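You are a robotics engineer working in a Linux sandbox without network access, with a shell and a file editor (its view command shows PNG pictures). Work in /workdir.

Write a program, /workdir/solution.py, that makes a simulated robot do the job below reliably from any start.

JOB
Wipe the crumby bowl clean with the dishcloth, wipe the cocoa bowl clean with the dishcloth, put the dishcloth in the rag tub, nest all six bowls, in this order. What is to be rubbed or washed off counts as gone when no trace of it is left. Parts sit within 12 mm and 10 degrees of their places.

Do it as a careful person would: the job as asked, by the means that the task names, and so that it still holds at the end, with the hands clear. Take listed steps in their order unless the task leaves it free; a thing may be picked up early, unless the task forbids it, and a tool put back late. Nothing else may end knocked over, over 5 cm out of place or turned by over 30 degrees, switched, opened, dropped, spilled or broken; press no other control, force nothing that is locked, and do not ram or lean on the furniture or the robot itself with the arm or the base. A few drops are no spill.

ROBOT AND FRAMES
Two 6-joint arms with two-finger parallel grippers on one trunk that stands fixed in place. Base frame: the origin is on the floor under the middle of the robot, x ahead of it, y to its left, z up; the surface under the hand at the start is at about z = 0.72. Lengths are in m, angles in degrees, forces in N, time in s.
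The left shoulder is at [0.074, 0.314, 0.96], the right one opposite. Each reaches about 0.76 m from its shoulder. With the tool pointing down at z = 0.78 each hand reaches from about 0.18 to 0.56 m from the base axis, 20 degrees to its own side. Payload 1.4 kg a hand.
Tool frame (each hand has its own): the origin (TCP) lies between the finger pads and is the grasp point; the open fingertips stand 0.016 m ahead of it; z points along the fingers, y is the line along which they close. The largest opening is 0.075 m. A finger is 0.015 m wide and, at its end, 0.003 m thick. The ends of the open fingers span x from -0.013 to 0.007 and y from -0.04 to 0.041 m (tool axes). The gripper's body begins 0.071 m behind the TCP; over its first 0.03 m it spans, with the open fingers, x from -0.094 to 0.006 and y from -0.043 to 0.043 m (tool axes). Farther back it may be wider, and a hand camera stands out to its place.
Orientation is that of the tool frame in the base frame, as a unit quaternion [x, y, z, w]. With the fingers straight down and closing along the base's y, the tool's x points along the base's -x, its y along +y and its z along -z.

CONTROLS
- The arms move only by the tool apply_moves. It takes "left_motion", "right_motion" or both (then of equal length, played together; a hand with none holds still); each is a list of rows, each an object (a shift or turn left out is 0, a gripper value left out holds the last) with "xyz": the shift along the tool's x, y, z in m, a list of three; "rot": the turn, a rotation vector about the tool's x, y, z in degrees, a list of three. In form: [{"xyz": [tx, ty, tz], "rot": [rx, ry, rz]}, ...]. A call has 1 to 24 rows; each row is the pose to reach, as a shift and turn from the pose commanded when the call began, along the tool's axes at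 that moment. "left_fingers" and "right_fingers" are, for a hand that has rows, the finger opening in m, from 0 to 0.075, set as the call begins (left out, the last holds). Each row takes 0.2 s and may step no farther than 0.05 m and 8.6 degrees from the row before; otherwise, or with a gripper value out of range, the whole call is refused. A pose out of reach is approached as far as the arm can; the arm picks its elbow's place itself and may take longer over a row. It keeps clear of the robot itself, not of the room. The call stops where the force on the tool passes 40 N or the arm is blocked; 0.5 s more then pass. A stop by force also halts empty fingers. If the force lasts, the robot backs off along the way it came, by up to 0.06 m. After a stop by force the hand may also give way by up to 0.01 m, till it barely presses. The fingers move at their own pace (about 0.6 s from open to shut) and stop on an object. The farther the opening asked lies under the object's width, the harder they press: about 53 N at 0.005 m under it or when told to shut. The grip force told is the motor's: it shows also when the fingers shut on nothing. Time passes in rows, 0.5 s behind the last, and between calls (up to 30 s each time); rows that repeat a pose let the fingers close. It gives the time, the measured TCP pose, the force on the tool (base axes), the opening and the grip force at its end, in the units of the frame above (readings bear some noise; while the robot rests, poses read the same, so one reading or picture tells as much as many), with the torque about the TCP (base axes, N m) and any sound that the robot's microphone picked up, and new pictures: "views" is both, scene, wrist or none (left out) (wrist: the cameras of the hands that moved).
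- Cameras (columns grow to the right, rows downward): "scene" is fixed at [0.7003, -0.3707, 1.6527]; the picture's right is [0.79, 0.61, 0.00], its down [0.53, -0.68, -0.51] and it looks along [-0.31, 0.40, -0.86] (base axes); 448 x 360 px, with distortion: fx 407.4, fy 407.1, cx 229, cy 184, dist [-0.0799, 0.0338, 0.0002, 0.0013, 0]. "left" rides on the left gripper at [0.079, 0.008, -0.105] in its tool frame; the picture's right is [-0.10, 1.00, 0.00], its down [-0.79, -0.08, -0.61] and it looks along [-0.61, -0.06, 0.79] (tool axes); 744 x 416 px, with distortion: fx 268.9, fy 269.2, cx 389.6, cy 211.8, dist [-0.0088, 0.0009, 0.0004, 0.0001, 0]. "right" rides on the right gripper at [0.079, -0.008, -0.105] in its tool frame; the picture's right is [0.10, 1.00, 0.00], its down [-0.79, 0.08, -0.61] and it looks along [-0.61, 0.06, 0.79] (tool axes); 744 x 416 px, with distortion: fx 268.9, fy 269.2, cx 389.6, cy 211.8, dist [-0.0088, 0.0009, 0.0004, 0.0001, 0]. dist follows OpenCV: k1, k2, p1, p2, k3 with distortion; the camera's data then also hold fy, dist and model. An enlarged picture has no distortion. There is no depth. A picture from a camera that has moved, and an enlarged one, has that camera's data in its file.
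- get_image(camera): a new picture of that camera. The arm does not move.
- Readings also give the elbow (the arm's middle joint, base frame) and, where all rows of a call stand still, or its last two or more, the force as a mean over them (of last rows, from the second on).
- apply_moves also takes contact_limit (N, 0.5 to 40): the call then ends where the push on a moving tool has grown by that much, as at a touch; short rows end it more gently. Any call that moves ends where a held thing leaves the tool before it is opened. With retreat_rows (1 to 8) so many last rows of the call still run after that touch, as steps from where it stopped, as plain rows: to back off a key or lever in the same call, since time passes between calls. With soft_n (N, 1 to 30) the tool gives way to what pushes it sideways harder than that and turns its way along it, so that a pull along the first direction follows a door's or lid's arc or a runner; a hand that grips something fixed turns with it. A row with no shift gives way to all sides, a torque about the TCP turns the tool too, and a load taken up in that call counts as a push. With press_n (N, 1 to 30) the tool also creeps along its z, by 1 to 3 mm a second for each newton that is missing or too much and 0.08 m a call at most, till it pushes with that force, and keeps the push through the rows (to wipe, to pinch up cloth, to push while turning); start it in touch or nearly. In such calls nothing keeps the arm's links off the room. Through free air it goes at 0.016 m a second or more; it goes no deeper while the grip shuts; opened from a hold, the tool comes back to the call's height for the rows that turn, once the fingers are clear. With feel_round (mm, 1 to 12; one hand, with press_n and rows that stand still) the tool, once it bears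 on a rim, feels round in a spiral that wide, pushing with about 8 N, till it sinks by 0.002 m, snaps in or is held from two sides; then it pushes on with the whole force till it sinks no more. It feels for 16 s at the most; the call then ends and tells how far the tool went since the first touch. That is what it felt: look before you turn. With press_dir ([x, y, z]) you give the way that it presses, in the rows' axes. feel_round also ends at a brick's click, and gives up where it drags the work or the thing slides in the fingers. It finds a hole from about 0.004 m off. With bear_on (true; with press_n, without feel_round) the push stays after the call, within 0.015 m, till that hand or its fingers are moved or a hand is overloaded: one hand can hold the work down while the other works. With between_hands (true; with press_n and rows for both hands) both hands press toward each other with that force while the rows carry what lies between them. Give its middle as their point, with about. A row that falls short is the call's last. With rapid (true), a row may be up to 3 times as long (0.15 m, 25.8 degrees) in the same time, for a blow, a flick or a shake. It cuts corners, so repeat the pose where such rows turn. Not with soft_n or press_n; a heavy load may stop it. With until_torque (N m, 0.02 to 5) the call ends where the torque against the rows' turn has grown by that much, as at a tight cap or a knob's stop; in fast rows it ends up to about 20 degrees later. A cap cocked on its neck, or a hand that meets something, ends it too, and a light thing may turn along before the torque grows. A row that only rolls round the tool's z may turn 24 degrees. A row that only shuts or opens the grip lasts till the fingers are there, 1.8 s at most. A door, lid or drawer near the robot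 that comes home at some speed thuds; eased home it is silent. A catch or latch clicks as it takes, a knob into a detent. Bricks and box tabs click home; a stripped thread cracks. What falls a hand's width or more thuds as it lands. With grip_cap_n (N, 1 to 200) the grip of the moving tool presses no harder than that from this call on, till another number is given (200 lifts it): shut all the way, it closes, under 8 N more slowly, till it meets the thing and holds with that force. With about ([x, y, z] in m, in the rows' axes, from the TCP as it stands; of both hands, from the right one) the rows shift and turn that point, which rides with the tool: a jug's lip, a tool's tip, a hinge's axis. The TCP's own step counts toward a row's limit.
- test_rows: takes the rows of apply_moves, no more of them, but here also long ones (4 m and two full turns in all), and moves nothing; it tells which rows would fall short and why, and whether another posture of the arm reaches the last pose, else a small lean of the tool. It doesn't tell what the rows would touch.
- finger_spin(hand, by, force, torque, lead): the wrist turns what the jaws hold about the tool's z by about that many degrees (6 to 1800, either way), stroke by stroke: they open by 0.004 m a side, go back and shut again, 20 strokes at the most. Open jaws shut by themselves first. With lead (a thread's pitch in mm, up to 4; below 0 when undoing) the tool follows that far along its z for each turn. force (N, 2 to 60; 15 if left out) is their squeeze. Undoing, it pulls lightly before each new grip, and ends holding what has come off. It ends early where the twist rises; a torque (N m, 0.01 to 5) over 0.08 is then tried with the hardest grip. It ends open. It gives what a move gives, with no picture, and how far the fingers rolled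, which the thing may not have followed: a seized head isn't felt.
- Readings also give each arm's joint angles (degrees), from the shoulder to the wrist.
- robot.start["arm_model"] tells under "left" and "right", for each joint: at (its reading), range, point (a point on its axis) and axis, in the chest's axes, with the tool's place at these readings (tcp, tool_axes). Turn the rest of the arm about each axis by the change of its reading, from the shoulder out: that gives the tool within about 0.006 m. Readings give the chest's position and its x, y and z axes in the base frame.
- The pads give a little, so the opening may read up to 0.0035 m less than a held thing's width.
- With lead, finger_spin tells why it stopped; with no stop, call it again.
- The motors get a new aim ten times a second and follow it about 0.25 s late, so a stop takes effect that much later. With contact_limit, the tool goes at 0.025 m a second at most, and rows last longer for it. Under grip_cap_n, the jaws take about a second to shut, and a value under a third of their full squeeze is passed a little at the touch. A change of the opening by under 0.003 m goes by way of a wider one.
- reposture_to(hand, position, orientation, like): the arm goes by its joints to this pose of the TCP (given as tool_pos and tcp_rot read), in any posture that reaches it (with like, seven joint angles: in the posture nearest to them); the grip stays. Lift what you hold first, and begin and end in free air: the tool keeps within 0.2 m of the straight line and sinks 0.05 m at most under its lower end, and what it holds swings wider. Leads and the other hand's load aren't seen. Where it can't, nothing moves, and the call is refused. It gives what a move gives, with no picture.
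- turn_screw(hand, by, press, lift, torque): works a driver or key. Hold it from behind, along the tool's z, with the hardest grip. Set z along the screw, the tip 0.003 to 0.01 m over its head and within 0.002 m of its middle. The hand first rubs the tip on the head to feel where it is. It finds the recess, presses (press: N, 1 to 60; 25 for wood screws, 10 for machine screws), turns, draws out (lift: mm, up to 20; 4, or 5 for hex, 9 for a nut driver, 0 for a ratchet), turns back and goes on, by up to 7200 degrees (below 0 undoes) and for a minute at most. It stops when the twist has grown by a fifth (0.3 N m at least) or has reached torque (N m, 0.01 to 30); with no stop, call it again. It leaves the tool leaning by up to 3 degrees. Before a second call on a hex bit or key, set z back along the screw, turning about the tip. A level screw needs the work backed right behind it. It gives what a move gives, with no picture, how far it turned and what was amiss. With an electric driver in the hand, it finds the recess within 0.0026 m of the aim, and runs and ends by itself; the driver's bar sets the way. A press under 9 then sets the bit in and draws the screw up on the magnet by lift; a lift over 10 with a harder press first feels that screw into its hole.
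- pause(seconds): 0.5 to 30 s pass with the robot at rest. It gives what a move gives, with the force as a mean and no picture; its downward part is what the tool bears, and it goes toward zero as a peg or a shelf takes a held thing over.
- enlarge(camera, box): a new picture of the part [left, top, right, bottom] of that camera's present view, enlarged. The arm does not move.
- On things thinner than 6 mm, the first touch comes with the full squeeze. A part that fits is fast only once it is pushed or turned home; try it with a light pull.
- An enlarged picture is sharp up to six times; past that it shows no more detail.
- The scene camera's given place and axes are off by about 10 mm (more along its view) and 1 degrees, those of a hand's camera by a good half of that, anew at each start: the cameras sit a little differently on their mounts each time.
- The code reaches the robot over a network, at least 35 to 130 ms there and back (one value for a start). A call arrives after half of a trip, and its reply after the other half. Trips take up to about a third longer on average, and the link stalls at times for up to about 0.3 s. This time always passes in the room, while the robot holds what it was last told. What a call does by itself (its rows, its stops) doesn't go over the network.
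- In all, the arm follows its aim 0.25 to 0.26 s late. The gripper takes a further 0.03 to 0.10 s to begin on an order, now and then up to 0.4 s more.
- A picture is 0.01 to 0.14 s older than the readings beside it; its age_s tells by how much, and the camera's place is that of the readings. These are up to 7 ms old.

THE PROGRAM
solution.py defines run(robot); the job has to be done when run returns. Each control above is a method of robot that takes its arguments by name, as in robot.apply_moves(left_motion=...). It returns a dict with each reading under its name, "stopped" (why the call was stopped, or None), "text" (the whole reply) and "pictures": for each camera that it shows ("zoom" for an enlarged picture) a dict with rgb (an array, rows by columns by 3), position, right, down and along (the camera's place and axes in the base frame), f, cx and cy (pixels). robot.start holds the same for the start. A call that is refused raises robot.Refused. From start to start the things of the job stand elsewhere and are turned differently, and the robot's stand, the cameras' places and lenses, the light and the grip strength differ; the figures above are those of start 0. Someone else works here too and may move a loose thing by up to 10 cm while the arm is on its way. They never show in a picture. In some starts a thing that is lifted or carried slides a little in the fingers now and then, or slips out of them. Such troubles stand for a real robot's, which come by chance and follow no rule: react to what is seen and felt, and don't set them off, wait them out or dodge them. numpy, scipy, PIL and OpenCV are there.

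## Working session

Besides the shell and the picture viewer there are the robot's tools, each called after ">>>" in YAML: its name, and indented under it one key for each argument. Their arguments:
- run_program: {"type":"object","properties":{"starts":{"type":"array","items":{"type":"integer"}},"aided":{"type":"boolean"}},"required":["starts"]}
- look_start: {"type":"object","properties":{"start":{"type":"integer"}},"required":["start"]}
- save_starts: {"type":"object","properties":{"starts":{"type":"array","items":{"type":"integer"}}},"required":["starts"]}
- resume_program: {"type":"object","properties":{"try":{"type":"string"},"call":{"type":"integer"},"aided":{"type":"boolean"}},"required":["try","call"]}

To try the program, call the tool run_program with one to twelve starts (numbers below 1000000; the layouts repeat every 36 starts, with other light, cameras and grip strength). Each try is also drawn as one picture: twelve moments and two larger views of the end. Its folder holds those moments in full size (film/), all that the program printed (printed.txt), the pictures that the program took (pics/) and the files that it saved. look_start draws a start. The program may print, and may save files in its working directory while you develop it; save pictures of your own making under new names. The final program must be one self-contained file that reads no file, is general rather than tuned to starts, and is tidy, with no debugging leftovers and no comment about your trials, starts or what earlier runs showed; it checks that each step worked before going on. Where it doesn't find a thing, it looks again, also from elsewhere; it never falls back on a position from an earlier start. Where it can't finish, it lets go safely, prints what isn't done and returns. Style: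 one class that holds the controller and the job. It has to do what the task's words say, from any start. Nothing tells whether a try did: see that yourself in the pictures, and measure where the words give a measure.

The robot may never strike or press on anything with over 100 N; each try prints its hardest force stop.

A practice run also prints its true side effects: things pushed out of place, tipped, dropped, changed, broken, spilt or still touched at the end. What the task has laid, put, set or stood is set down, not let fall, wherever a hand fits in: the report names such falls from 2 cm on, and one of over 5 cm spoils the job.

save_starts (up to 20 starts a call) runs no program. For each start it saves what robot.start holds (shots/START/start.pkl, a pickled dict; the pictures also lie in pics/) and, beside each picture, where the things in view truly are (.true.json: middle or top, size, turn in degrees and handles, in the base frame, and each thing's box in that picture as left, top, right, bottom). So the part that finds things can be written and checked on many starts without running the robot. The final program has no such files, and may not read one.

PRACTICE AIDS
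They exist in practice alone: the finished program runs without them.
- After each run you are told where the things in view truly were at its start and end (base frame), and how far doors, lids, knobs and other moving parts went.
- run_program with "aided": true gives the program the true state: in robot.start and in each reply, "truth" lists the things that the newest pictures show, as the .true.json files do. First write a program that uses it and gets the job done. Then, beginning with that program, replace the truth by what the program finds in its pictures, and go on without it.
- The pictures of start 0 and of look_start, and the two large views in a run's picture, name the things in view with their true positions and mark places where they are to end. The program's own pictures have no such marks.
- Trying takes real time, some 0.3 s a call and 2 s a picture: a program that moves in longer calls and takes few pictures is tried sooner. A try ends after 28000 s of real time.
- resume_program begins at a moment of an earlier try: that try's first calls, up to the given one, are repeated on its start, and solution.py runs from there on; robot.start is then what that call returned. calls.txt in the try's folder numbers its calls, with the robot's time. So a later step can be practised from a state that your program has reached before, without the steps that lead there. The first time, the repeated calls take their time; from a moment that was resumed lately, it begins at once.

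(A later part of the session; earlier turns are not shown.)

```bash
cd /workdir && cat src/1_geo.py src/2_vis.py
```

```text
"""Wipes two soiled bowls with the dishcloth, puts the cloth in the rag tub and nests six bowls.

Things are found with the hand cameras: a vessel by its rolled rim, the cloth by its colour.
A pose is a pair (position, rotation matrix) in the base frame.
"""
from itertools import product
from types import SimpleNamespace

import cv2
import numpy as np
from scipy.ndimage import maximum_filter
from scipy.spatial.transform import Rotation

UP = np.array([0.0, 0.0, 1.0])
TABLE = 0.72

CRUMBY, COCOA, TUB, CLOTH = "crumby bowl", "cocoa bowl", "rag tub", "dishcloth"
LARGE, MEDIUM, SMALL, TINY = (f"{size} prep bowl" for size in ("large", "medium", "small", "tiny"))
BOWLS = (CRUMBY, COCOA, LARGE, MEDIUM, SMALL, TINY)
VESSELS = BOWLS + (TUB,)
RADIUS = dict(zip(VESSELS + (CLOTH,), (0.1105, 0.0955, 0.0815, 0.0675, 0.0545, 0.0415, 0.074, 0.07)))
HEIGHT = dict(zip(VESSELS + (CLOTH,), (0.059, 0.054, 0.050, 0.046, 0.041, 0.036, 0.075, 0.015)))
FLARE = dict(zip(BOWLS, np.radians((30, 29, 29, 25, 21, 19))))  # the wall's lean under the rim
BITE = dict(zip(BOWLS, (0.032, 0.027, 0.026, 0.024, 0.021, 0.018)))  # fingertips below the rim
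INSET = dict(zip(BOWLS[1:], (0.0, 0.001, 0.0015, 0.002, 0.0065)))  # the finger's room when nesting
FLOOR_SHARE = 0.53  # a bowl's flat floor against its rim
SHEET = 0.002  # thickness of a bowl's floor
BEAD = 0.002  # radius of the roll at a rim
TUB_LIP = 0.005  # the tub's flat rim fits this much higher than a rolled one
GLOSSY = 0.48  # log contrast inside a vessel that parts the steel bowls from the matt tub

SHOULDER = {"left": np.array([0.06, 0.3, 0.96]), "right": np.array([0.06, -0.3, 0.96])}
OTHER = {"left": "right", "right": "left"}
SHOULDER_OFFSET, UPPER_ARM, FOREARM, ELBOW_BEND = 0.02, 0.264, 0.2522, 0.2405
WRIST_LINK, HAND_LENGTH, HAND_OFFSET, FINGERTIP = 0.074, 0.1663, 0.044, 0.016
PAD_MIDDLE = -0.006  # along the tool's x
JOINT_LOW = np.radians([-100, -70, 14, -88, -88, -118])
JOINT_HIGH = np.radians([100, 118, 165, 88, 88, 118])
JOINT_LAG = np.radians([0.2, 0.85, 0.55, 0.55, 0.6, 0.45])  # friction holds a joint this far back
ROW_LIMITS = 0.049, 0.147  # the longest step and turn of one row
PLATFORM_FRONT, PLATFORM_BOTTOM, PLATFORM_TOP = 0.17, 0.82, 0.895


# ---------------------------------------------------------------- geometry

def turn(vector):
    return cv2.Rodrigues(np.asarray(vector, float))[0]


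def turn_vector(matrix):
    return Rotation.from_matrix(matrix).as_rotvec()


def unit(vector):
    return vector / (np.linalg.norm(vector, axis=-1, keepdims=True) + 1e-12)


def level(vector):
    return np.array([vector[0], vector[1], 0.0])


def apart(a, b):
    return float(np.hypot(a[0] - b[0], a[1] - b[1]))


def heading(angle):
    return np.array([np.cos(angle), np.sin(angle), 0.0])


def ring(count):
    angle = np.linspace(0, 2 * np.pi, count, endpoint=False)
    return np.column_stack([np.cos(angle), np.sin(angle), np.zeros(count)])


def righting(normal):
    """The smallest turn that points this direction straight up, as a rotation vector."""
    return unit(np.cross(normal, UP)) * np.arccos(np.clip(normal[2], -1, 1))


def rim_height(name):
    return TABLE + HEIGHT[name] - BEAD + TUB_LIP * (name == TUB)


def pointing_down(yaw=0.0, lean=0.0, outward=(1.0, 0.0, 0.0)):
    """Fingers down, turned by yaw, then swung by lean so that they point more outward."""
    return turn(np.cross(outward, UP) * lean) @ turn(UP * yaw) @ np.diag([-1.0, 1.0, -1.0])


def rim_grip(name, centre, azimuth, side, lean):
    """Pose with one finger inside and one outside the wall of a level bowl with this rim centre.

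    Fingers that lean more than the wall are set lower, so that both stand equally far from it.
    """
    out = heading(azimuth)
    along = -(np.cos(lean) * UP + np.sin(lean) * out)
    closing = side * (np.cos(lean) * out - np.sin(lean) * UP)
    rotation = np.column_stack([np.cross(closing, along), closing, along])
    top = centre + out * (RADIUS[name] - 1.5 * BEAD) + UP * BEAD
    lower = 0.5 * side * BITE[name] * np.sin(lean - FLARE[name])
    return top + rotation @ [-PAD_MIDDLE, lower, BITE[name] - FINGERTIP], rotation


def held_bowl(name, grasp):
    """Rim centre and axes of a held bowl in the tool frame.

    The grasp is the rim's point between the fingers, the wall's flare (signed by its side) and the pitch.
    """
    axes = turn([0.0, grasp[4], 0.0]) @ turn([grasp[3], 0.0, 0.0]) @ np.diag([-1.0, 1.0, -1.0])
    return grasp[:3] + np.sign(grasp[3]) * (RADIUS[name] - BEAD) * axes[:, 1], axes


def shifted(pose, shift):
    return pose[0] + shift, pose[1]


def backed(pose, distance):
    return shifted(pose, -distance * pose[1][:, 2])


def line(start, end, step=0.04, turn_step=0.12):
    """Evenly spaced poses after start, up to end."""
    spin = turn_vector(start[1].T @ end[1])
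    count = int(max(np.linalg.norm(end[0] - start[0]) / step, np.linalg.norm(spin) / turn_step)) + 1
    return [(start[0] + (end[0] - start[0]) * t, start[1] @ turn(spin * t)) for t in np.arange(1, count + 1) / count]


def posture(hand, pose):
    """Joint angles for a pose, the arm's length to spare, and the two wrist points."""
    position, rotation = pose
    along = rotation[:, 2]
    wrist = position - HAND_LENGTH * along - HAND_OFFSET * rotation[:, 0]
    reach = wrist - SHOULDER[hand]
    azimuth = np.arctan2(reach[1], reach[0])
    out, side = heading(azimuth), heading(azimuth + np.pi / 2)
    pitch = np.arctan2(-along[2], along @ out)
    link = WRIST_LINK * (np.cos(pitch) * out - np.sin(pitch) * UP)
    ahead, above = (reach - link) @ out - SHOULDER_OFFSET, (reach - link)[2]
    spare = UPPER_ARM + FOREARM - np.hypot(ahead, above)
    span = UPPER_ARM + FOREARM - min(max(spare, 1e-6), 0.48)
    shoulder = (np.pi / 2 - np.arctan2(above, ahead)
                - np.arccos((UPPER_ARM ** 2 + span ** 2 - FOREARM ** 2) / (2 * UPPER_ARM * span)))
    elbow = ELBOW_BEND + np.arccos((span ** 2 - UPPER_ARM ** 2 - FOREARM ** 2) / (2 * UPPER_ARM * FOREARM))
    unrolled = -np.sin(pitch) * out - np.cos(pitch) * UP
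    angles = np.array([azimuth, shoulder, elbow, pitch - shoulder - elbow + np.pi / 2,
                       np.arcsin(np.clip(along @ side, -1, 1)),
                       np.arctan2(-unrolled @ rotation[:, 1], unrolled @ rotation[:, 0])])
    return SimpleNamespace(angles=angles, spare=spare, wrist=wrist, knuckle=wrist - link,
                           motor=wrist - 0.05 * unrolled)


def pose_of(hand, angles):
    azimuth, shoulder, elbow, bend, swing, roll = angles
    out, side = heading(azimuth), heading(azimuth + np.pi / 2)
    forearm, pitch = shoulder + elbow - ELBOW_BEND, shoulder + elbow + bend - np.pi / 2
    link = np.cos(pitch) * out - np.sin(pitch) * UP
    wrist = (SHOULDER[hand] + SHOULDER_OFFSET * out + WRIST_LINK * link
             + UPPER_ARM * (np.sin(shoulder) * out + np.cos(shoulder) * UP)
             + FOREARM * (np.sin(forearm) * out + np.cos(forearm) * UP))
    along = np.cos(swing) * link + np.sin(swing) * side
    across = turn(along * roll) @ (-np.sin(pitch) * out - np.cos(pitch) * UP)
    return (wrist + HAND_LENGTH * along + HAND_OFFSET * across,
            np.column_stack([across, np.cross(along, across), along]))


def freedom(hand, pose):
    """Degrees left to the nearest joint stop; the arm's full stretch counts 1 degree to 2 mm."""
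    arm = posture(hand, pose)
    stops = np.minimum(arm.angles - JOINT_LOW, JOINT_HIGH - arm.angles)
    stops[2] = JOINT_HIGH[2] - arm.angles[2]
    return min(np.degrees(stops.min()), arm.spare * 500)


def sweep(hand, start, end):
    """Like line, but the hand turns the way its joints allow, and keeps within their reach."""
    first, last = posture(hand, start).angles, posture(hand, end).angles
    fine = [(start[0] + (end[0] - start[0]) * t, pose_of(hand, first + (last - first) * t)[1])
            for t in np.linspace(0, 1, 9)]
    spin = sum(np.linalg.norm(turn_vector(a[1].T @ b[1])) for a, b in zip(fine, fine[1:]))
    count = int(max(np.linalg.norm(end[0] - start[0]) / 0.04, spin / 0.125)) + 1
    return [(start[0] + (end[0] - start[0]) * t, pose_of(hand, first + (last - first) * t)[1])
            for t in np.arange(1, count + 1) / count]


def hand_balls(hand, pose, opening):
    """Balls (centres and radii) that stand in for the fingers, the camera and the wrist."""
    local = [[x, side * (opening / 2 + thickness), FINGERTIP - 0.078 * share, 0.0]
             for share, thickness in ((0.2, 0.006), (0.4, 0.01), (0.6, 0.018), (0.8, 0.025), (1.0, 0.033))
             for side in (-1, 1) for x in (0.007 - 0.011 * share, -0.013 - 0.05 * share)]
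    local += [[x, y, -0.072, 0.0] for x in (0.006, -0.044, -0.094) for y in (-0.045, 0.0, 0.045)]
    local = np.array(local + [[0.085, 0.0, -0.107, 0.018], [0.04, 0.0, -0.115, 0.012]])
    arm = posture(hand, pose)
    return (np.vstack([pose[0] + local[:, :3] @ pose[1].T, arm.wrist, arm.knuckle, arm.motor]),
            np.r_[local[:, 3], 0.05, 0.05, 0.04])


# ---------------------------------------------------------------- pictures

def make_view(picture):
    """A picture with its camera, its edges (double-angle form, length 0 to 1) and its sharp slopes."""
    view = SimpleNamespace(
        rgb=picture["rgb"], eye=np.array(picture["position"], float),
        axes=np.array([picture["right"], picture["down"], picture["along"]], float),
        f=np.array([picture["f"], picture.get("fy", picture["f"])]),
        centre=np.array([picture["cx"], picture["cy"]]),
        dist=np.array(picture.get("dist", np.zeros(5)), float))
    view.clear = np.zeros(view.rgb.shape[:2], np.uint8)
    view.clear[2:-2, 2:-2] = 1
    view.grey = np.log(view.rgb.astype(np.float32).mean(axis=2) + 15)
    fine = cv2.GaussianBlur(view.grey, (0, 0), 0.8) - cv2.GaussianBlur(view.grey, (0, 0), 3.0)
    gx, gy = cv2.Scharr(fine, -1, 1, 0) / 32, cv2.Scharr(fine, -1, 0, 1) / 32
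    power = gx * gx + gy * gy
    local = cv2.GaussianBlur(power, (0, 0), 3.0)
    floor = max(0.006, 2.2 * float(np.sqrt(np.percentile(power, 30))))
    view.edges = np.dstack([gx * gx - gy * gy, 2 * gx * gy]) / (power + 0.6 * local + floor ** 2)[..., None]
    colour = np.log(view.rgb.astype(np.float32) + 12)
    shades = np.dstack([colour.mean(axis=2), 2.5 * (colour[..., 2] - colour[..., 0])])
    sharp = cv2.GaussianBlur(shades, (0, 0), 0.8) - cv2.GaussianBlur(shades, (0, 0), 2.2)
    view.slopes = np.dstack([cv2.Scharr(sharp, -1, 1, 0), cv2.Scharr(sharp, -1, 0, 1)]) / 32
    return view


def project(view, points):
    local = (points - view.eye) @ view.axes.T
    depth = np.maximum(local[..., 2], 1e-3)
    x, y = np.clip(local[..., 0] / depth, -2, 2), np.clip(local[..., 1] / depth, -2, 2)
    k1, k2, p1, p2, _ = view.dist
    r2 = x * x + y * y
    gain = 1 + r2 * (k1 + r2 * k2)
    return view.centre + view.f * np.stack([x * gain + 2 * p1 * x * y + p2 * (r2 + 2 * x * x),
                                            y * gain + 2 * p2 * x * y + p1 * (r2 + 2 * y * y)], -1)


def rays(view, pixels):
    matrix = np.array([[view.f[0], 0, view.centre[0]], [0, view.f[1], view.centre[1]], [0, 0, 1]])
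    flat = cv2.undistortPoints(np.asarray(pixels, float).reshape(-1, 1, 2), matrix, view.dist)[:, 0]
    return unit(np.column_stack([flat, np.ones(len(flat))]) @ view.axes)


def sample(image, pixels):
    grid = pixels.reshape(-1, pixels.shape[-2], 2).astype(np.float32)
    parts = [cv2.remap(image, grid[i:i + 30000], None, cv2.INTER_LINEAR) for i in range(0, len(grid), 30000)]
    return np.concatenate(parts).reshape(pixels.shape[:-1] + image.shape[2:])


def on_plane(view, pixels, height):
    levelling = turn([*view.error[1:], 0.0])
    eye, direction = view.pivot + levelling @ (view.eye - view.pivot), rays(view, pixels) @ levelling.T
    return eye + direction * ((height + view.error[0] - eye[2]) / np.minimum(direction[:, 2], -0.05))[:, None]


def hide(view, points, margin=0):
    """Takes the outline of these points out of the part of the picture that is searched."""
    hull = cv2.convexHull(project(view, points).astype(np.int32))
    cv2.fillConvexPoly(view.clear, hull, 0)
    if margin:
        cv2.polylines(view.clear, [hull], True, 0, 2 * margin)


def hide_gripper(view, pose, opening):
    half = opening / 2
    finger = np.array([[0.008, half - 0.002, 0.017], [0.008, half + 0.006, 0.017], [-0.015, half - 0.002, 0.016],
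                       [-0.004, half + 0.030, -0.045], [-0.004, half + 0.034, -0.066],
                       [-0.06, half - 0.002, -0.06], [-0.06, half + 0.032, -0.066]])
    body = np.array([[x, y, -0.06] for x in (-0.006, -0.2) for y in (-0.06, 0.06)])
    for part in (finger, finger * [1, -1, 1], body):
        hide(view, pose[0] + part @ pose[1].T)


def find_tip(grey, near):
    """Pixel of the dark fingertip that points up near the expected pixel."""
    u, v = np.round(near).astype(int)
    patch = cv2.GaussianBlur(grey[v - 35:v + 55, u - 55:u + 55], (0, 0), 0.8)
    dark, light = np.percentile(patch[55:], 12), np.percentile(patch[:45], 60)
    mask = (patch < dark + 0.42 * (light - dark)).astype(np.uint8)
    labels = cv2.connectedComponents(cv2.morphologyEx(mask, cv2.MORPH_OPEN, np.ones((3, 3))))[1]
    bottom = labels[-1][labels[-1] > 0]
    if not len(bottom):
        return None
    rows, columns = np.nonzero(labels == np.bincount(bottom).argmax())
    top = rows <= rows.min() + 2
    if rows.min() == 0 or np.ptp(columns[top]) > 10:
        return None
    return np.array([u - 55 + columns[top].mean(), v - 35 + rows.min()])


def outline(view, points):
    """Pixels of closed curves and their outward normals in the picture."""
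    pixels = project(view, points)
    along = unit(np.roll(pixels, -1, -2) - np.roll(pixels, 1, -2))
    return pixels, np.stack([-along[..., 1], along[..., 0]], -1)


def agreement(edges, pixels, normals):
    field = sample(edges, pixels)
    nx, ny = normals[..., 0], normals[..., 1]
    return field[..., 0] * (nx * nx - ny * ny) + 2 * field[..., 1] * nx * ny


def tilted(points, tilt, pivot):
    """Points of a level world in the frame of the readings, which is tilted about pivot."""
    return (points - pivot) @ turn([tilt[0], tilt[1], 0.0]) + pivot


def rim_points(rims, count):
    """Middle lines of rims, which are rows of offset (x, y, z) and radius."""
    return rims[:, None, :3] + (rims[:, None, 3:] - BEAD) * ring(count)


def lone_rim(name):
    return np.array([[0.0, 0.0, 0.0, RADIUS[name]]])


def rim_frame(view, points):
    """Pixels, normals and pixels to the millimetre along rims, each as one flat list."""
    pixels, normals = outline(view, points)
    across = unit(np.cross(np.roll(points, -1, -2) - np.roll(points, 1, -2), points - view.eye))
    scale = np.abs(((project(view, points + 0.001 * across) - pixels) * normals).sum(-1)).clip(0.5, 10)
    return pixels.reshape(-1, 1, 2), normals.reshape(-1, 1, 2), scale.reshape(-1, 1)


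def band_match(view, pixels, normals, scale):
    """How much each place across a line, in quarter millimetres, looks like the middle of a rim.

    A rim is a light band with a sharp outer edge. Three points along the line give one row.
    """
    places = pixels + (np.arange(-64, 65) / 4 * scale)[..., None] * normals
    seen = (sample(view.clear, places) > 0).reshape(-1, 3, 129).all(axis=1)
    slopes = sample(view.slopes, places)
    slopes = slopes[..., :2] * normals[..., :1] + slopes[..., 2:] * normals[..., 1:]
    slopes = (slopes.reshape(-1, 3, 129, 2).mean(axis=1) * seen[..., None]).astype(np.float32)
    power = (slopes ** 2).sum(axis=-1)
    norm = power + 6 * cv2.blur(power, (49, 3)) + 0.004 ** 2
    light, blue = slopes[..., 0] / np.sqrt(norm), slopes[..., 1] / np.sqrt(norm)
    match = (np.roll(power / norm + 0.35 * blue, -8, 1) - 0.3 * np.roll(cv2.blur(light, (5, 1)), -7, 1)
             + 0.4 * np.roll(cv2.blur(light, (13, 1)), 7, 1))
    usual = (match * seen).sum(axis=1, keepdims=True) / (seen.sum(axis=1, keepdims=True) + 1)
    return np.where(np.roll(seen, -8, 1), match - usual, 0).astype(np.float32), seen[:, 56:73].all(axis=1)


def refine(view, shape, start, prior, spread, reach):
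    """Fits the five values from which shape makes rims, by trials that narrow down from within reach of start."""
    state, chance = np.array(start, float), np.random.default_rng(0)
    for span in (1000 * reach, 2.0):
        pixels, normals, scale = rim_frame(view, shape(state))
        match, seen = band_match(view, pixels, normals, scale)
        effect = np.hstack([((project(view, shape(state + 1e-4 * axis)).reshape(-1, 1, 2) - pixels) * normals).sum(2)
                            for axis in np.eye(5)]) / (1e-4 * scale)
        effect = effect[1::3]
        firmness = effect[seen].T @ effect[seen] / max(seen.sum(), 1) + np.diag((0.5 * span / spread) ** 2)
        stride = np.linalg.cholesky(np.linalg.inv(firmness)).T
        best, width = np.zeros((1, 5)), span / 4
        for blur, keep in ((0.25 * span, 30), (0.15 * span, 12), (0.1 * span, 6)):
            steps = chance.normal(size=(len(best), 2400 // len(best), 5)) @ stride
            trials = np.vstack([best, (best[:, None] + width * steps).reshape(-1, 5)])
            columns = np.rint(4 * trials @ effect.T).clip(-52, 52).astype(np.int32) + 64
            soft = cv2.GaussianBlur(match, (0, 0), 2.8 * blur, sigmaY=0.01)
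            merit = soft.take(columns + 129 * np.arange(len(soft), dtype=np.int32)).mean(axis=1)
            order = np.argsort(0.003 * (((state + trials - prior) / spread) ** 2).sum(axis=1) - merit)
            best, fitness, width = trials[order[:keep]], merit[order[0]], 0.35 * blur
        state = state + best[0]
    pixels, normals, scale = (part[1::3] for part in rim_frame(view, shape(state)))
    band = pixels + (np.linspace(-2.6, 2.6, 9) * scale)[..., None] * normals
    strength = np.linalg.norm(sample(view.edges, band), axis=-1)
    aligned = (agreement(view.edges, band, normals) / (strength + 1e-6)).clip(0) ** 8
    support = np.clip((strength * (1.3 * aligned - 0.3)).mean(axis=1) / 0.25, -1, 1) @ seen
    score = (0.5 * support + 0.8 * len(seen) * fitness) / max(seen.sum(), 0.3 * len(seen))
    return SimpleNamespace(state=state, rim=shape(state)[0, ::3], seen=seen.mean(), score=score)


def fit_rims(view, rims, start, prior, spread, reach):
    """Fits the centre of a set of level rims and the tilt of the hand's readings."""
    circles = rim_points(rims, 300 if len(rims) < 3 else 150)
    fit = refine(view, lambda values: tilted(values[:3] + circles, values[3:], view.pivot), start, prior, spread, reach)
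    fit.centre, fit.tilt = fit.state[:3], fit.state[3:]
    fit.score -= 0.02 * (((fit.state - prior) / spread)[2:] ** 2).sum()
    return fit


def softened(view, pixels):
    return cv2.GaussianBlur(view.edges * view.clear[..., None], (0, 0), max(0.8, pixels))


def rough_match(view, edges, rims):
    """How well each set of rims, given as points, lies on edges."""
    pixels, normals = outline(view, rims)
    seen = sample(view.clear, pixels) > 0
    return ((agreement(edges, pixels, normals) * seen).sum(axis=(-1, -2))
            / np.maximum(seen.sum(axis=(-1, -2)), 0.55 * rims.shape[-2] * rims.shape[-3]))


def peaks(scores, count):
    """Indices of the highest local peaks of a table of scores."""
    places = np.argwhere(scores >= maximum_filter(scores, 3))
    return sorted(map(tuple, places), key=lambda at: -scores[at])[:count]


def find_rims(view, rims, near, span, doubt=(0.007, 0.045), error=None, count=5):
    """Fits, best first, of a set of rims within span of a guessed centre.

    error is the rise and tilt to expect in the hand's readings, doubt that of the two.
    """
    error = view.error if error is None else error
    near, tilt = near + UP * error[0], error[1:]
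    distance, radius = np.linalg.norm(near - view.eye), rims[0, 3]
    step = float(np.clip(distance * 0.016, 0.0025, 0.0055))
    axis = np.arange(-int(span / step), int(span / step) + 1) * step
    flat = near + np.stack(np.meshgrid(axis, axis, [0.0], indexing="ij"), -1)[:, :, 0]
    scale_doubt = (doubt[0] + doubt[1] * apart(near, view.pivot)) / max(view.eye[2] - near[2], 0.05)
    layers = int(np.clip(round(1.5 * scale_doubt * radius / step), 0, 3))
    depths = np.arange(-layers, layers + 1)[:, None] * step / radius
    centres = flat[:, :, None] + depths * (flat - view.eye)[:, :, None]
    edges, circles = softened(view, 0.55 * step * view.f[0] / distance), rim_points(rims, 36 if len(rims) < 3 else 20)
    scores = np.full(centres.shape[:3], -1.0, np.float32)
    framed = (np.abs(project(view, flat) - view.centre) < 1.15 * view.centre).all(axis=-1) | (span < 0.05)
    for index in np.flatnonzero(framed.any(axis=1)):
        row = centres[index, framed[index]][..., None, None, :]
        scores[index, framed[index]] = rough_match(view, edges, tilted(row + circles, tilt, view.pivot))
    spread = np.array([0.2, 0.2, doubt[0], doubt[1], doubt[1]])
    fits = [fit_rims(view, rims, np.r_[centres[at], tilt], np.r_[flat[at[:2]], tilt], spread, 0.009)
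            for at in peaks(scores, count)]
    return sorted(fits, key=lambda fit: -fit.score)


def find_held(view, pose, name, grasp, looseness):
    """Fits the grasp, as held_bowl takes it, of a rim that runs between the fingers."""
    circle = rim_points(lone_rim(name), 300)

    def shape(values, stride=1):
        centre, axes = held_bowl(name, values)
        return pose[0] + (centre + circle[:, ::stride] @ axes.T) @ pose[1].T

    spread = np.array([0.002, 0.0007, 0.003, 0.05, 0.05]) * [1, 1, min(looseness, 2), looseness, looseness]
    angles = np.linspace(-2, 2, 1 + 2 * int(4 * looseness)) * spread[3]
    guesses = grasp + np.array([[[[0, 0, slide, flare, pitch] for slide in np.linspace(-2, 2, 7) * spread[2]]
                                 for pitch in angles] for flare in angles])
    rims = np.array([shape(guess, 10) for guess in guesses.reshape(-1, 5)])
    scores = rough_match(view, softened(view, 2.5), rims).reshape(guesses.shape[:3]).astype(np.float32)
    return max((refine(view, shape, guesses[at][scores[at].argmax()], grasp, spread, 0.006)
                for at in peaks(scores.max(axis=2), 3)), key=lambda fit: fit.score)


def gloss(view, fit):
    """How far the glints inside a rim outshine its duller parts: under GLOSSY for the tub, over it for steel."""
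    middle = fit.rim.mean(axis=0)
    pixels = np.array([project(view, middle + (fit.rim - middle) * share) for share in np.arange(0.1, 0.85, 0.05)])
    seen = (sample(view.clear, pixels) > 0) & (sample(cv2.dilate(cloth_mask(view), np.ones((13, 13))), pixels) == 0)
    return np.ptp(np.percentile(sample(view.grey, pixels)[seen], (20, 97))) if seen.mean() > 0.2 else GLOSSY


def mismatch(view, name, fit):
    """Marks down a fit whose surface is wrong for it; only the tub and two bowls are alike in size."""
    sense = {TUB: 1, LARGE: -1, MEDIUM: -1}.get(name, 0)
    return sense and float(np.clip(4 * sense * (gloss(view, fit) - GLOSSY), 0, 0.4))


def find_vessels(view, names):
    """The vessels that a wide view shows, as fits by name; a floor inside a rim is not taken for one."""
    fits = []
    for name in names:
        for fit in find_rims(view, lone_rim(name), level(view.eye + 0.15 * view.axes[2]) + UP * rim_height(name), 0.32):
            if fit.score > 0.45 and fit.seen > 0.45:
                fit.score -= mismatch(view, name, fit)
                fit.name, fit.outline = name, project(view, fit.rim).astype(np.float32)
                fits += [fit] * bool(fit.score > 0.45)
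    kept = []
    for fit in sorted(fits, key=lambda fit: -fit.score):
        if all(np.linalg.norm(fit.outline - other.outline, axis=1).mean() > 0.2 * np.ptp(fit.outline, axis=0).mean()
               for other in kept):
            kept.append(fit)
    found = {}
    for fit in kept:
        middle = tuple(map(float, fit.outline.mean(0)))
        if not any(cv2.pointPolygonTest(other.outline, middle, False) > 0
                   and cv2.contourArea(other.outline) > cv2.contourArea(fit.outline) for other in kept):
            found.setdefault(fit.name, fit)
    return found


def cloth_mask(view):
    """Patches that are as red as the clean cloth somewhere and no yellower than the soiled one."""
    colour = np.log(cv2.GaussianBlur(view.rgb, (0, 0), 1.0).astype(np.float32) + 6)
    red, yellow = colour[..., 0] - colour[..., 1], colour[..., 1] - colour[..., 2]
    red, yellow = red - np.median(red), np.maximum(yellow - np.median(yellow), 0)
    core, brown = (cv2.morphologyEx(mask.astype(np.uint8), cv2.MORPH_OPEN, np.ones((3, 3))) for mask in (
        (red - 0.7 * yellow > 0.2) & (colour[..., 0] > 3.5), (red - 0.5 * yellow > 0.09) & (red > 0.22)))
    brown = cv2.morphologyEx(brown, cv2.MORPH_CLOSE, cv2.getStructuringElement(cv2.MORPH_ELLIPSE, (13, 13)))
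    patches = cv2.connectedComponents(brown)[1]
    return brown * np.isin(patches, patches[core > 0])


def find_cloth(view):
    """The largest cloth-coloured patch, laid out on the table, or None."""
    patches = []
    for contour in cv2.findContours(cloth_mask(view), cv2.RETR_EXTERNAL, cv2.CHAIN_APPROX_NONE)[0]:
        if cv2.contourArea(contour) < 200:
            continue
        pixels = contour[:, 0].astype(float)
        edge = (on_plane(view, pixels, TABLE + 0.008)[:, :2] * 1000).astype(np.float32)
        moments = cv2.moments(edge)
        centre = np.array([moments["m10"], moments["m01"], 0.0]) / max(moments["m00"], 1.0) / 1000
        if 1500 < moments["m00"] < 55000 and apart(centre, view.eye) < 1.4 * (view.eye[2] - TABLE):
            whole = sample(cv2.erode(view.clear, np.ones((5, 5))), pixels[None]).mean()
            patches.append(SimpleNamespace(centre=centre, edge=edge, area=moments["m00"] * 1e-6, whole=whole,
                                           yaw=np.radians(cv2.minAreaRect(edge)[2])))
    return max(patches, key=lambda patch: patch.area, default=None)


def specks(image):
    """How much each pixel is the middle of a small round hollow; lines and steps count for nothing."""
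    depths = []
    for size in (2.0, 3.5):
        soft = cv2.GaussianBlur(image, (0, 0), size)
        xx, yy, xy, x, y = (cv2.Sobel(soft, -1, *order) for order in ((2, 0), (0, 2), (1, 1), (1, 0), (0, 1)))
        depths.append(size ** 2 * ((xx + yy) / 2 - 1.6 * np.hypot((xx - yy) / 2, xy)) - size * np.hypot(x, y) / 4)
    return np.max(depths, axis=0)


def find_traces(view, name, fit):
    """Specks on a bowl's floor as offsets from its middle, and which of the floor's points are hidden or in glare.

    Crumbs show by their yellow; cocoa is dark, and redder than the flecks of a reflection.
    """
    axis = np.arange(-0.7 * RADIUS[name], 0.7 * RADIUS[name], 0.0004)
    offsets = np.stack(np.meshgrid(axis, axis, [0.0]), -1)[:, :, 0]
    share = np.linalg.norm(offsets, axis=-1) / RADIUS[name]
    pixels = project(view, tilted(fit.centre - UP * (HEIGHT[name] - BEAD - SHEET) + offsets, fit.tilt, view.pivot))
    colour = np.log(sample(view.rgb.astype(np.float32), pixels) + 10)
    warmth = colour[..., 0] - colour[..., 2]
    covered = (cv2.GaussianBlur(warmth, (0, 0), 2) > np.percentile(warmth, 30) + 0.22).astype(np.uint8)
    covered = cv2.morphologyEx(covered, cv2.MORPH_OPEN, np.ones((17, 17))) | (sample(view.clear, pixels) == 0)
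    hidden = cv2.dilate(covered, np.ones((15, 15))) > 0
    dark, red = specks(colour.mean(axis=2)), specks(colour[..., 1:].mean(axis=2) - colour[..., 0])
    marked = specks(-warmth) > 0.03 if name == CRUMBY else dark > np.where(red > 0.009, 0.035, 0.075)
    glare = colour.min(axis=2) > np.log(250 + 10)
    return offsets[marked & ~hidden & (share < FLOOR_SHARE + 0.04)], (hidden | glare)[share < FLOOR_SHARE]
```

```bash
cd /workdir && sed -n 1,420p src/3_job.py
```

```text
# ---------------------------------------------------------------- controller and job

class BowlJob:
    """Drives the two arms, keeps a map of the things on the table and does the steps in order."""

    STEPS = ("wipe the crumby bowl", "wipe the cocoa bowl", "put the dishcloth in the rag tub", "nest the bowls")
    LOOKOUTS = (  # x, y to the hand's own side, z, yaw towards that side, lean
        (0.25, 0.27, 0.98, 0, -8), (0.44, 0.25, 0.98, 0, 8), (0.58, 0.24, 1.0, 85, 28), (0.32, 0.28, 0.98, 80, 2),
        (0.26, 0.08, 0.97, 0, 0), (0.42, 0.06, 0.96, 0, 14), (0.56, 0.12, 1.0, 70, 28), (0.30, 0.30, 0.93, 0, -12))

    def __init__(self, robot):
        self.robot = robot
        self.reading = robot.start
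        self.lead = {hand: np.zeros(6) for hand in SHOULDER}  # joint commands less joint readings
        self.lag = {hand: JOINT_LAG.copy() for hand in SHOULDER}  # the lead that makes each joint slide
        self.error = {hand: np.zeros(3) for hand in SHOULDER}  # rise and tilt of the table as the hand reads it
        self.mount = {}  # each hand camera's place in its tool frame
        self.holding = dict.fromkeys(SHOULDER)
        self.load = None  # the bowl last gripped and how it sits in the fingers
        self.place = {}
        self.table = None  # lower and upper corner of the stretch that the things were found on
        self.side_limits = [-0.45, 0.45]
        self.nest = {CRUMBY: np.zeros(3)}  # nested bowls, each with its rim's offset from the outermost
        self.failed_grips = []
        self.wiper = None
        self.done = dict.fromkeys(self.STEPS, False)

    def run(self):
        try:
            self.survey(VESSELS + (CLOTH,))
            self.wiper = min(SHOULDER, key=lambda hand: sum(apart(SHOULDER[hand], self.known(name))
                                                            for name in (CLOTH, TUB, CRUMBY, COCOA)))
            for name in (CRUMBY, COCOA):
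                self.bring_within_reach(name)
            actions = lambda: self.wipe(CRUMBY), lambda: self.wipe(COCOA), self.stow_cloth, self.nest_bowls
            for step, action in zip(self.STEPS, actions):
                self.done[step] = action()
        except Exception as trouble:  # whatever ends the job, the hands are cleared and the rest is told
            print(f"Stopped: {trouble}.")
        self.clear_hands()
        left = [step for step, done in self.done.items() if not done]
        print("Not done, or not seen to be done: " + "; ".join(left) + "." if left else "All steps are done.")

    def clear_hands(self):
        """Sets down whatever is still held and parks both arms."""
        for hand in sorted(SHOULDER, key=lambda hand: self.holding[hand] is None):
            try:
                if self.holding[hand]:
                    self.put_aside(hand)
                self.park(hand)
            except (RuntimeError, self.robot.Refused) as trouble:
                print(f"The {hand} hand is not parked: {trouble}.")

    # ------------------------------------------------------------ moving

    def pose(self, hand):
        return (np.array(self.reading[f"{hand}_tool_pos"]),
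                Rotation.from_quat(self.reading[f"{hand}_tcp_rot"]).as_matrix())

    def opening(self, hand):
        return self.reading[f"{hand}_gripper_width"]

    def send(self, hand, origin, poses, **options):
        """One call with these poses as rows from origin; true if it ran to its end."""
        rows = [{"xyz": (origin[1].T @ (position - origin[0])).tolist(),
                 "rot": np.degrees(turn_vector(origin[1].T @ rotation)).tolist()} for position, rotation in poses]
        self.reading = self.robot.apply_moves(**{f"{hand}_motion": rows}, **options)
        name = self.holding[hand]
        if name:
            self.place[name] = level(self.pose(hand)[0] if name == CLOTH else self.held_centre(hand))
            self.holding[hand] = name if self.opening(hand) > 0.0006 else None
        return not self.reading["stopped"] and not any("out of reach" in key for key in self.reading)

    def move(self, hand, path, fingers=None, touching=False):
        """Follows a path, leading each joint by its friction; true if it got to the end.

        If the path may end in a touch, what the command then lies beyond the hand is kept in mind.
        A bowl is moved in short calls, and no farther once it slides in the fingers.
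        """
        angles, lag = posture(hand, self.pose(hand)).angles, self.lag[hand]
        command = pose_of(hand, angles + self.lead[hand])
        rows, senses = [command], []
        for pose in path:
            previous, angles = angles, posture(hand, pose).angles
            sense = np.clip((angles - previous) / 0.002, -1, 1)
            aim = np.clip(angles + lag * sense, JOINT_LOW + 0.02, JOINT_HIGH - 0.02)
            added = line(rows[-1], pose_of(hand, aim), *ROW_LIMITS)
            rows += added
            senses += [sense] * len(added)
        rows = rows[1:]
        options = {} if fingers is None else {f"{hand}_fingers": fingers}
        loaded, width = self.holding[hand] in BOWLS, self.opening(hand)
        size = int(np.ceil(len(rows) / np.ceil(len(rows) / (8 if loaded else 20))))
        for first in range(0, len(rows), size):
            part, sense = rows[first:first + size], senses[first:first + size][-1]
            before = posture(hand, self.pose(hand)).angles
            if not self.send(hand, command, part, **options):
                self.lead[hand] = np.zeros(6)
                return False
            angles, command = posture(hand, self.pose(hand)).angles, part[-1]
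            lead = posture(hand, command).angles - angles
            if not touching:
                sliding = (np.abs(sense) == 1) & (np.abs(angles - before) > 0.006)
                reversing = sliding & (self.lead[hand] * sense < -0.9 * lag) & (not loaded)
                lag += 0.15 * reversing * np.clip(lead * sense - lag, -JOINT_LAG, JOINT_LAG)
                lead = np.where(sliding, lag * sense, np.clip(lead, -lag, lag))
            self.lead[hand] = lead
            if loaded and self.opening(hand) < width - 0.0006:
                return False
        return True

    def go(self, hand, pose, step=0.04, **options):
        return self.move(hand, line(self.pose(hand), pose, step), **options)

    def settle(self, hand, pose, within=0.003):
        """Makes up for what friction left of a move."""
        for _ in range(2):
            if np.linalg.norm(self.pose(hand)[0] - pose[0]) > within:
                self.go(hand, pose, 0.02)

    def grip(self, hand, opening):
        pose = self.pose(hand)
        self.send(hand, pose, [pose] * 2, **{f"{hand}_fingers": opening})

    def press(self, hand, force, path, **options):
        """Follows a level path while pushing straight down."""
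        origin = self.pose(hand)
        rows = [pose for a, b in zip([origin] + path, path) for pose in line(a, b, *ROW_LIMITS)][:24]
        arrived = self.send(hand, origin, rows, press_n=force, press_dir=(-origin[1][2]).tolist(), **options)
        pose = self.pose(hand)
        self.lead[hand] = posture(hand, shifted(pose, -0.011 * UP)).angles - posture(hand, pose).angles
        return arrived

    def clearance(self, hand, pose, opening, ignore=(), inside=()):
        """Least gap between the hand and what is known round it; inside names the vessels the fingers enter."""
        points, radii = hand_balls(hand, pose, opening)
        x, y, z = points.T
        gaps = [z - TABLE + 0.01, y - self.side_limits[0], self.side_limits[1] - y,
                np.maximum(x - PLATFORM_FRONT, np.maximum(z - PLATFORM_TOP, PLATFORM_BOTTOM - z))]
        for name, place in self.place.items():
            if name in ignore or name == CLOTH or name in self.holding.values():
                continue
            out, above = np.hypot(x - place[0], y - place[1]) - RADIUS[name], z - TABLE - HEIGHT[name]
            if name in inside:
                flare = FLARE.get(name, 0.15)
                within = above * np.sin(flare) - out * np.cos(flare)
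                gaps.append(np.where(above > 0, np.hypot(out, above), np.where(radii, np.abs(within), within)) - BEAD)
            else:
                gaps.append(np.maximum(out, above))
        others, sizes = hand_balls(OTHER[hand], self.parked(OTHER[hand]), 0.03)
        gaps.append((np.linalg.norm(points[:, None] - others[-12:], axis=2) - sizes[-12:]).min(1) - 0.03)
        return float((np.min(gaps, axis=0) - radii).min())

    def strain(self, hand, poses, opening, care=2, **around):
        """How awkward the worst of these poses is: about 1 is tight, 10 and more cannot be done."""
        free = min(freedom(hand, pose) for pose in poses)
        if free < 1.5:
            return 11.5 - free
        gap = min(self.clearance(hand, pose, opening, **around) for pose in poses)
        if gap < 0.002:
            return 10.0 + (0.002 - gap) * 200
        tight = 2 * max(0.0, 1 - free / 18) ** 2 + 4 * max(0.0, 1 - free / 8) ** 2
        return tight + care * max(0.0, 1 - gap / 0.03) ** 2

    def travel(self, hand, goal, fingers=None):
        """Takes the hand, empty or with the cloth, to a pose by a way that is clear."""
        if not np.allclose(self.pose(OTHER[hand])[0], self.parked(OTHER[hand])[0], atol=0.03):
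            self.park(OTHER[hand])
        for _ in range(3):
            if self.move(hand, self.route(hand, goal, fingers), fingers):
                return
            if "held thing" not in str(self.reading["stopped"]):
                self.go(hand, backed(self.pose(hand), 0.02))
        raise RuntimeError(f"the {hand} hand cannot get where it has to go")

    def route(self, hand, goal, fingers):
        start = self.pose(hand)
        opening = max(self.opening(hand), fingers or 0.0)
        lowest = 0.87 if self.holding[hand] == CLOTH else 0.845
        middle = SHOULDER[hand] + [0.29, -0.2 * SHOULDER[hand][1], -0.02], pointing_down(0, 0.1)
        routes = []
        for rank, (height, via) in enumerate([(lowest, []), (0.89, []), (0.93, []), (lowest, [middle]),
                                              (0.92, [middle])]):
            ends = [shifted(pose, UP * max(0.0, height - pose[0][2])) for pose in (start, goal)]
            stations = [start] + [ends[0]] * int(height - start[0][2] > 0.008) + via
            stations += [ends[1]] * int(height - goal[0][2] > 0.008) + [goal]
            path = [pose for a, b in zip(stations, stations[1:]) for pose in sweep(hand, a, b)]
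            cost = self.strain(hand, path[1:-1] or path, opening) + 0.15 * rank
            routes.append((cost, rank, path))
            if cost < 2.2:
                break
        return min(routes)[2]

    @staticmethod
    def parked(hand):
        return SHOULDER[hand] + [0.15, 0.2 * SHOULDER[hand][1], 0.02], pointing_down()

    def park(self, hand):
        goal = self.parked(hand)
        for _ in range(3):
            if np.allclose(self.pose(hand)[0], goal[0], atol=0.02) or self.move(hand, self.route(hand, goal, None)):
                return
        raise RuntimeError(f"the {hand} hand cannot get out of the way")

    # ------------------------------------------------------------ looking

    def snapshot(self, hand):
        return self.robot.get_image(camera=hand)["pictures"][hand], self.pose(hand), self.opening(hand)

    def calibrate(self, hand, shots):
        """Finds the camera's true place on the hand from where the open fingertips show."""
        picture, pose, opening = shots[-1]
        view = make_view(picture)
        tips = np.array([[0.005, side * (opening / 2 + 0.0015), FINGERTIP] for side in (-1, 1)])
        greys = np.array([shot[0]["rgb"].mean(axis=2) for shot in shots], np.float32)
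        stated, mounts = pose[1].T @ (view.eye - pose[0]), []
        for grey in (greys.mean(axis=0), greys.max(axis=0), *greys):
            pixels = [find_tip(grey, near) for near in project(view, pose[0] + tips @ pose[1].T)]
            if all(pixel is not None for pixel in pixels):
                planes = [np.eye(3) - np.outer(ray, ray) for ray in rays(view, pixels) @ pose[1]]
                mount = np.linalg.solve(sum(planes), sum(plane @ tip for plane, tip in zip(planes, tips)))
                if np.linalg.norm(planes[0] @ (tips[0] - mount)) < 0.0015 and np.abs(mount - stated).max() < 0.025:
                    mounts.append(mount)
        self.mount[hand] = np.median(mounts, axis=0) if mounts else stated

    def view_of(self, hand, shot):
        picture, pose, opening = shot
        view = make_view(picture)
        view.eye, view.pivot, view.error = pose[0] + pose[1] @ self.mount[hand], pose[0], self.error[hand]
        hide_gripper(view, pose, opening)
        if self.holding[hand] == CLOTH:
            view.clear[cv2.dilate(cloth_mask(view), np.ones((7, 7))) > 0] = 0
        return view

    def look(self, hand):
        return self.view_of(hand, self.snapshot(hand))

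    def survey(self, wanted):
        """Looks over the table from one lookout after another till the wanted things are well seen."""
        sightings = []
        for first in range(0, len(self.LOOKOUTS), 2):
            for hand in sorted(SHOULDER, key=lambda hand: abs(self.pose(hand)[0][1])):
                if self.holding[hand] in BOWLS or self.holding[OTHER[hand]] in BOWLS:
                    continue
                shots, side = [], np.sign(SHOULDER[hand][1])
                for x, y, z, yaw, lean in self.LOOKOUTS[first:first + 2]:
                    self.travel(hand, (np.array([x, side * y, z]), pointing_down(*np.radians([side * yaw, lean]))))
                    shots.append(self.snapshot(hand))
                if hand not in self.mount:
                    self.calibrate(hand, [(self.robot.start["pictures"][hand],)] + shots)
                for shot in shots:
                    sightings += self.things_in(self.view_of(hand, shot))
            found = self.tally(sightings)
            if all(name in found and found[name][0] > 0.5 for name in wanted):
                break
        for name, (_, place) in found.items():
            self.note(name, place)
        if self.table is None and self.place:
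            feet = [place + way * 0.5 * RADIUS[name] for name, place in self.place.items() for way in ring(4)]
            self.table = np.min(feet, axis=0), np.max(feet, axis=0)
        return all(name in found for name in wanted)

    def things_in(self, view):
        """Sightings as (worth, name, place); what is seen from straight above is worth most."""
        things = []
        for name, fit in find_vessels(view, [name for name in VESSELS if not self.nested(name)]).items():
            self.learn_error(view, name, fit)
            things.append((fit.score * min(1.0, 0.3 + fit.seen), name, fit.centre))
        cloth = None if CLOTH in self.holding.values() else find_cloth(view)
        if cloth:
            things.append((min(1.0, cloth.area / 0.006) * (0.3 + 0.6 * cloth.whole), CLOTH, cloth.centre))
        return [(worth - 0.2 * apart(place, view.eye) / (view.eye[2] - TABLE), name, place)
                for worth, name, place in things]

    @staticmethod
    def tally(sightings):
        """Each thing's best place with the worth of all sightings there; two vessels never share a place."""
        ranked = [(sum(worth for worth, other, there in sightings if other == name and apart(place, there) < 0.06),
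                   own, name, place) for own, name, place in sightings]
        found = {}
        for total, _, name, place in sorted(ranked, key=lambda entry: -entry[0] - entry[1]):
            if name not in found and all(apart(place, there) > 0.6 * (RADIUS[name] + RADIUS[other])
                                         for other, (_, there) in found.items() if CLOTH not in (name, other)):
                found[name] = total, place
        return found

    @staticmethod
    def learn_error(view, name, fit):
        """A rim is level and of known height, so a good fit tells how far the hand's readings are off."""
        if fit.score > 0.6 and fit.seen > 0.5:
            view.error += 0.4 * (np.r_[fit.centre[2] - rim_height(name), fit.tilt] - view.error)

    def note(self, name, place):
        self.place[name] = level(place)
        self.side_limits = [min(self.side_limits[0], place[1] - RADIUS[name] - 0.06),
                            max(self.side_limits[1], min(place[1] + RADIUS[name] + 0.04, self.side_limits[1] + 0.3))]

    def known(self, name):
        if name not in self.place:
            self.search(name)
        return self.place[name]

    def search(self, name):
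        if not self.survey([name]):
            raise RuntimeError(f"the {name} is not to be found")

    def nested(self, name):
        return name != CRUMBY and name in self.nest

    def sight(self, view, name, spans=(0.03, 0.13), seen=0.35):
        """The named vessel, standing level at or near its known place, or None; farther off it must fit better.

        The arm stretches to get over the tub, and then reads its height less well.
        """
        best, least, doubt = None, 0.47, (0.013 if name == TUB else 0.007, 0.045)
        for span in spans:
            for fit in find_rims(view, lone_rim(name), self.place[name] + UP * rim_height(name), span, doubt):
                moved = apart(fit.centre, self.place[name])
                worth = fit.score + 0.1 * (moved < 0.012) - 0.1 * (moved > 0.05)
                on_another = any(apart(fit.centre, self.place[other]) < 0.75 * max(RADIUS[other], RADIUS[name])
                                 for other in VESSELS if other != name and other in self.place
                                 and not self.nested(other))
                if (worth > least and fit.seen > seen and not on_another
                        and (moved < 0.04 or mismatch(view, name, fit) < 0.3)):
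                    best, least = fit, worth
            if least > 0.65:
                break
        if best:
            self.note(name, best.centre)
            self.learn_error(view, name, best)
        return best

    def sight_neighbours(self, view, name):
        for other in VESSELS:
            if other != name and other in self.place and apart(self.place[other], self.place[name]) < 0.32:
                self.nested(other) or self.sight(view, other, spans=(0.03,), seen=0.6)

    @staticmethod
    def rims_of(nest):
        return np.array([[*offset, RADIUS[name]] for name, offset in nest.items()])

    def sight_nest(self, view, nest):
        """All rims of a nest as one thing, at or near its known place, or None."""
        for span in (0.03, 0.13):
            fit = find_rims(view, self.rims_of(nest), self.place[CRUMBY] + UP * rim_height(CRUMBY), span)[0]
            if fit.score > 0.45 and fit.seen > 0.25:
                for name in self.nest:
                    self.note(name, fit.centre)
                self.learn_error(view, CRUMBY, fit)
                return fit
        return None

    def outlook(self, hand, point, radius, distance=0.28, aside=0.0, afresh=False):
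        """The handiest pose, with its cost, from which the hand's camera sees a circle from above.

        The circle shows over the fingers or, with aside, next to them. Afresh, the hand turns to a new side.
        """
        now, options = self.pose(hand), []
        outward = unit(level(point - SHOULDER[hand]))
        for yaw in np.radians(np.arange(-120, 121, 20)):
            for lean in np.radians((-24, -12, 0, 12, 24, 36)):
                rotation = pointing_down(np.arctan2(outward[1], outward[0]) + yaw, lean, outward)
                sight_line = rotation @ unit(np.array([-(radius + 0.03) / distance, aside, 1.0]))
                pose = point - distance * sight_line - rotation @ self.mount[hand], rotation
                turning = np.linalg.norm(turn_vector(now[1].T @ rotation))
                cost = (self.strain(hand, [pose], self.opening(hand)) + 6 * (1 + sight_line[2]) + 0.4 * turning
                        + 4 * afresh * max(0.0, 1 - turning) + 100 * max(0, 0.85 - pose[0][2]))
                options.append((cost, len(options), pose))
        return min(options)[::2]

    def look_at(self, hand, name, margin=0.0, fingers=None, **manner):
        """A view from above of a thing's known place, past the cloth if the hand holds it."""
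        point = self.place[name] + UP * rim_height(name)
        outlooks = [self.outlook(hand, point, RADIUS[name] + margin, aside=aside, **manner)
                    for aside in ((-0.7, 0.7) if self.holding[hand] else (0.0,))]
        self.travel(hand, min(outlooks, key=lambda outlook: outlook[0])[1], fingers)
        return self.look(hand)

    def relocate(self, hand, name):
        """Looks again, from above and then from everywhere, for a vessel that is not where it was."""
        if not self.sight(self.look_at(hand, name, 0.03, distance=0.32), name):
            self.search(name)

    def nearest_hand(self, name):
        return min(SHOULDER, key=lambda hand: apart(self.place[name], SHOULDER[hand]))

    # ------------------------------------------------------------ the cloth

    def hover_over(self, hand, name, plan):
        """Goes to the pose that plan gives for the vessel's place till that place is sure; false without a pose."""
        confirmed = False
        for _ in range(5):
            expected, pose = self.known(name), plan()
            if pose is None:
                return False
            self.travel(hand, pose)
            seen = self.sight(self.look(hand), name) or confirmed
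            if not seen:
                self.relocate(hand, name)
            confirmed = apart(self.place[name], expected) < 0.03
            if seen and confirmed:
                return True
        raise RuntimeError(f"the {name} cannot be seen from above")

    def pinch_spot(self, cloth):
        """The spot deepest in the cloth where it lies on the table or on a floor, and the vessel it is in."""
        options = []
        for step in np.ndindex(21, 21):
            spot = cloth.centre + 0.007 * level(np.array(step) - 10)
            depth = cv2.pointPolygonTest(cloth.edge, tuple((1000 * spot[:2]).tolist()), True) / 1000
            cost, within = apart(spot, cloth.centre) - 3 * min(depth, 0.025), None
            for name in set(VESSELS) & set(self.place):
                gap = apart(spot, self.place[name]) - RADIUS[name]
                within = name if gap < 0 else within
                cost += 2 * max(0.0, min(0.035 - gap, gap + RADIUS[name] * (1 - FLOOR_SHARE) + 0.02))
            options.append((cost, len(options), spot, within))
        return min(options)[2:]

    def pinch_rotation(self, hand, place, yaw, within):
        """The cost and rotation of the best way to stand on the cloth, closing along one of its sides."""
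```

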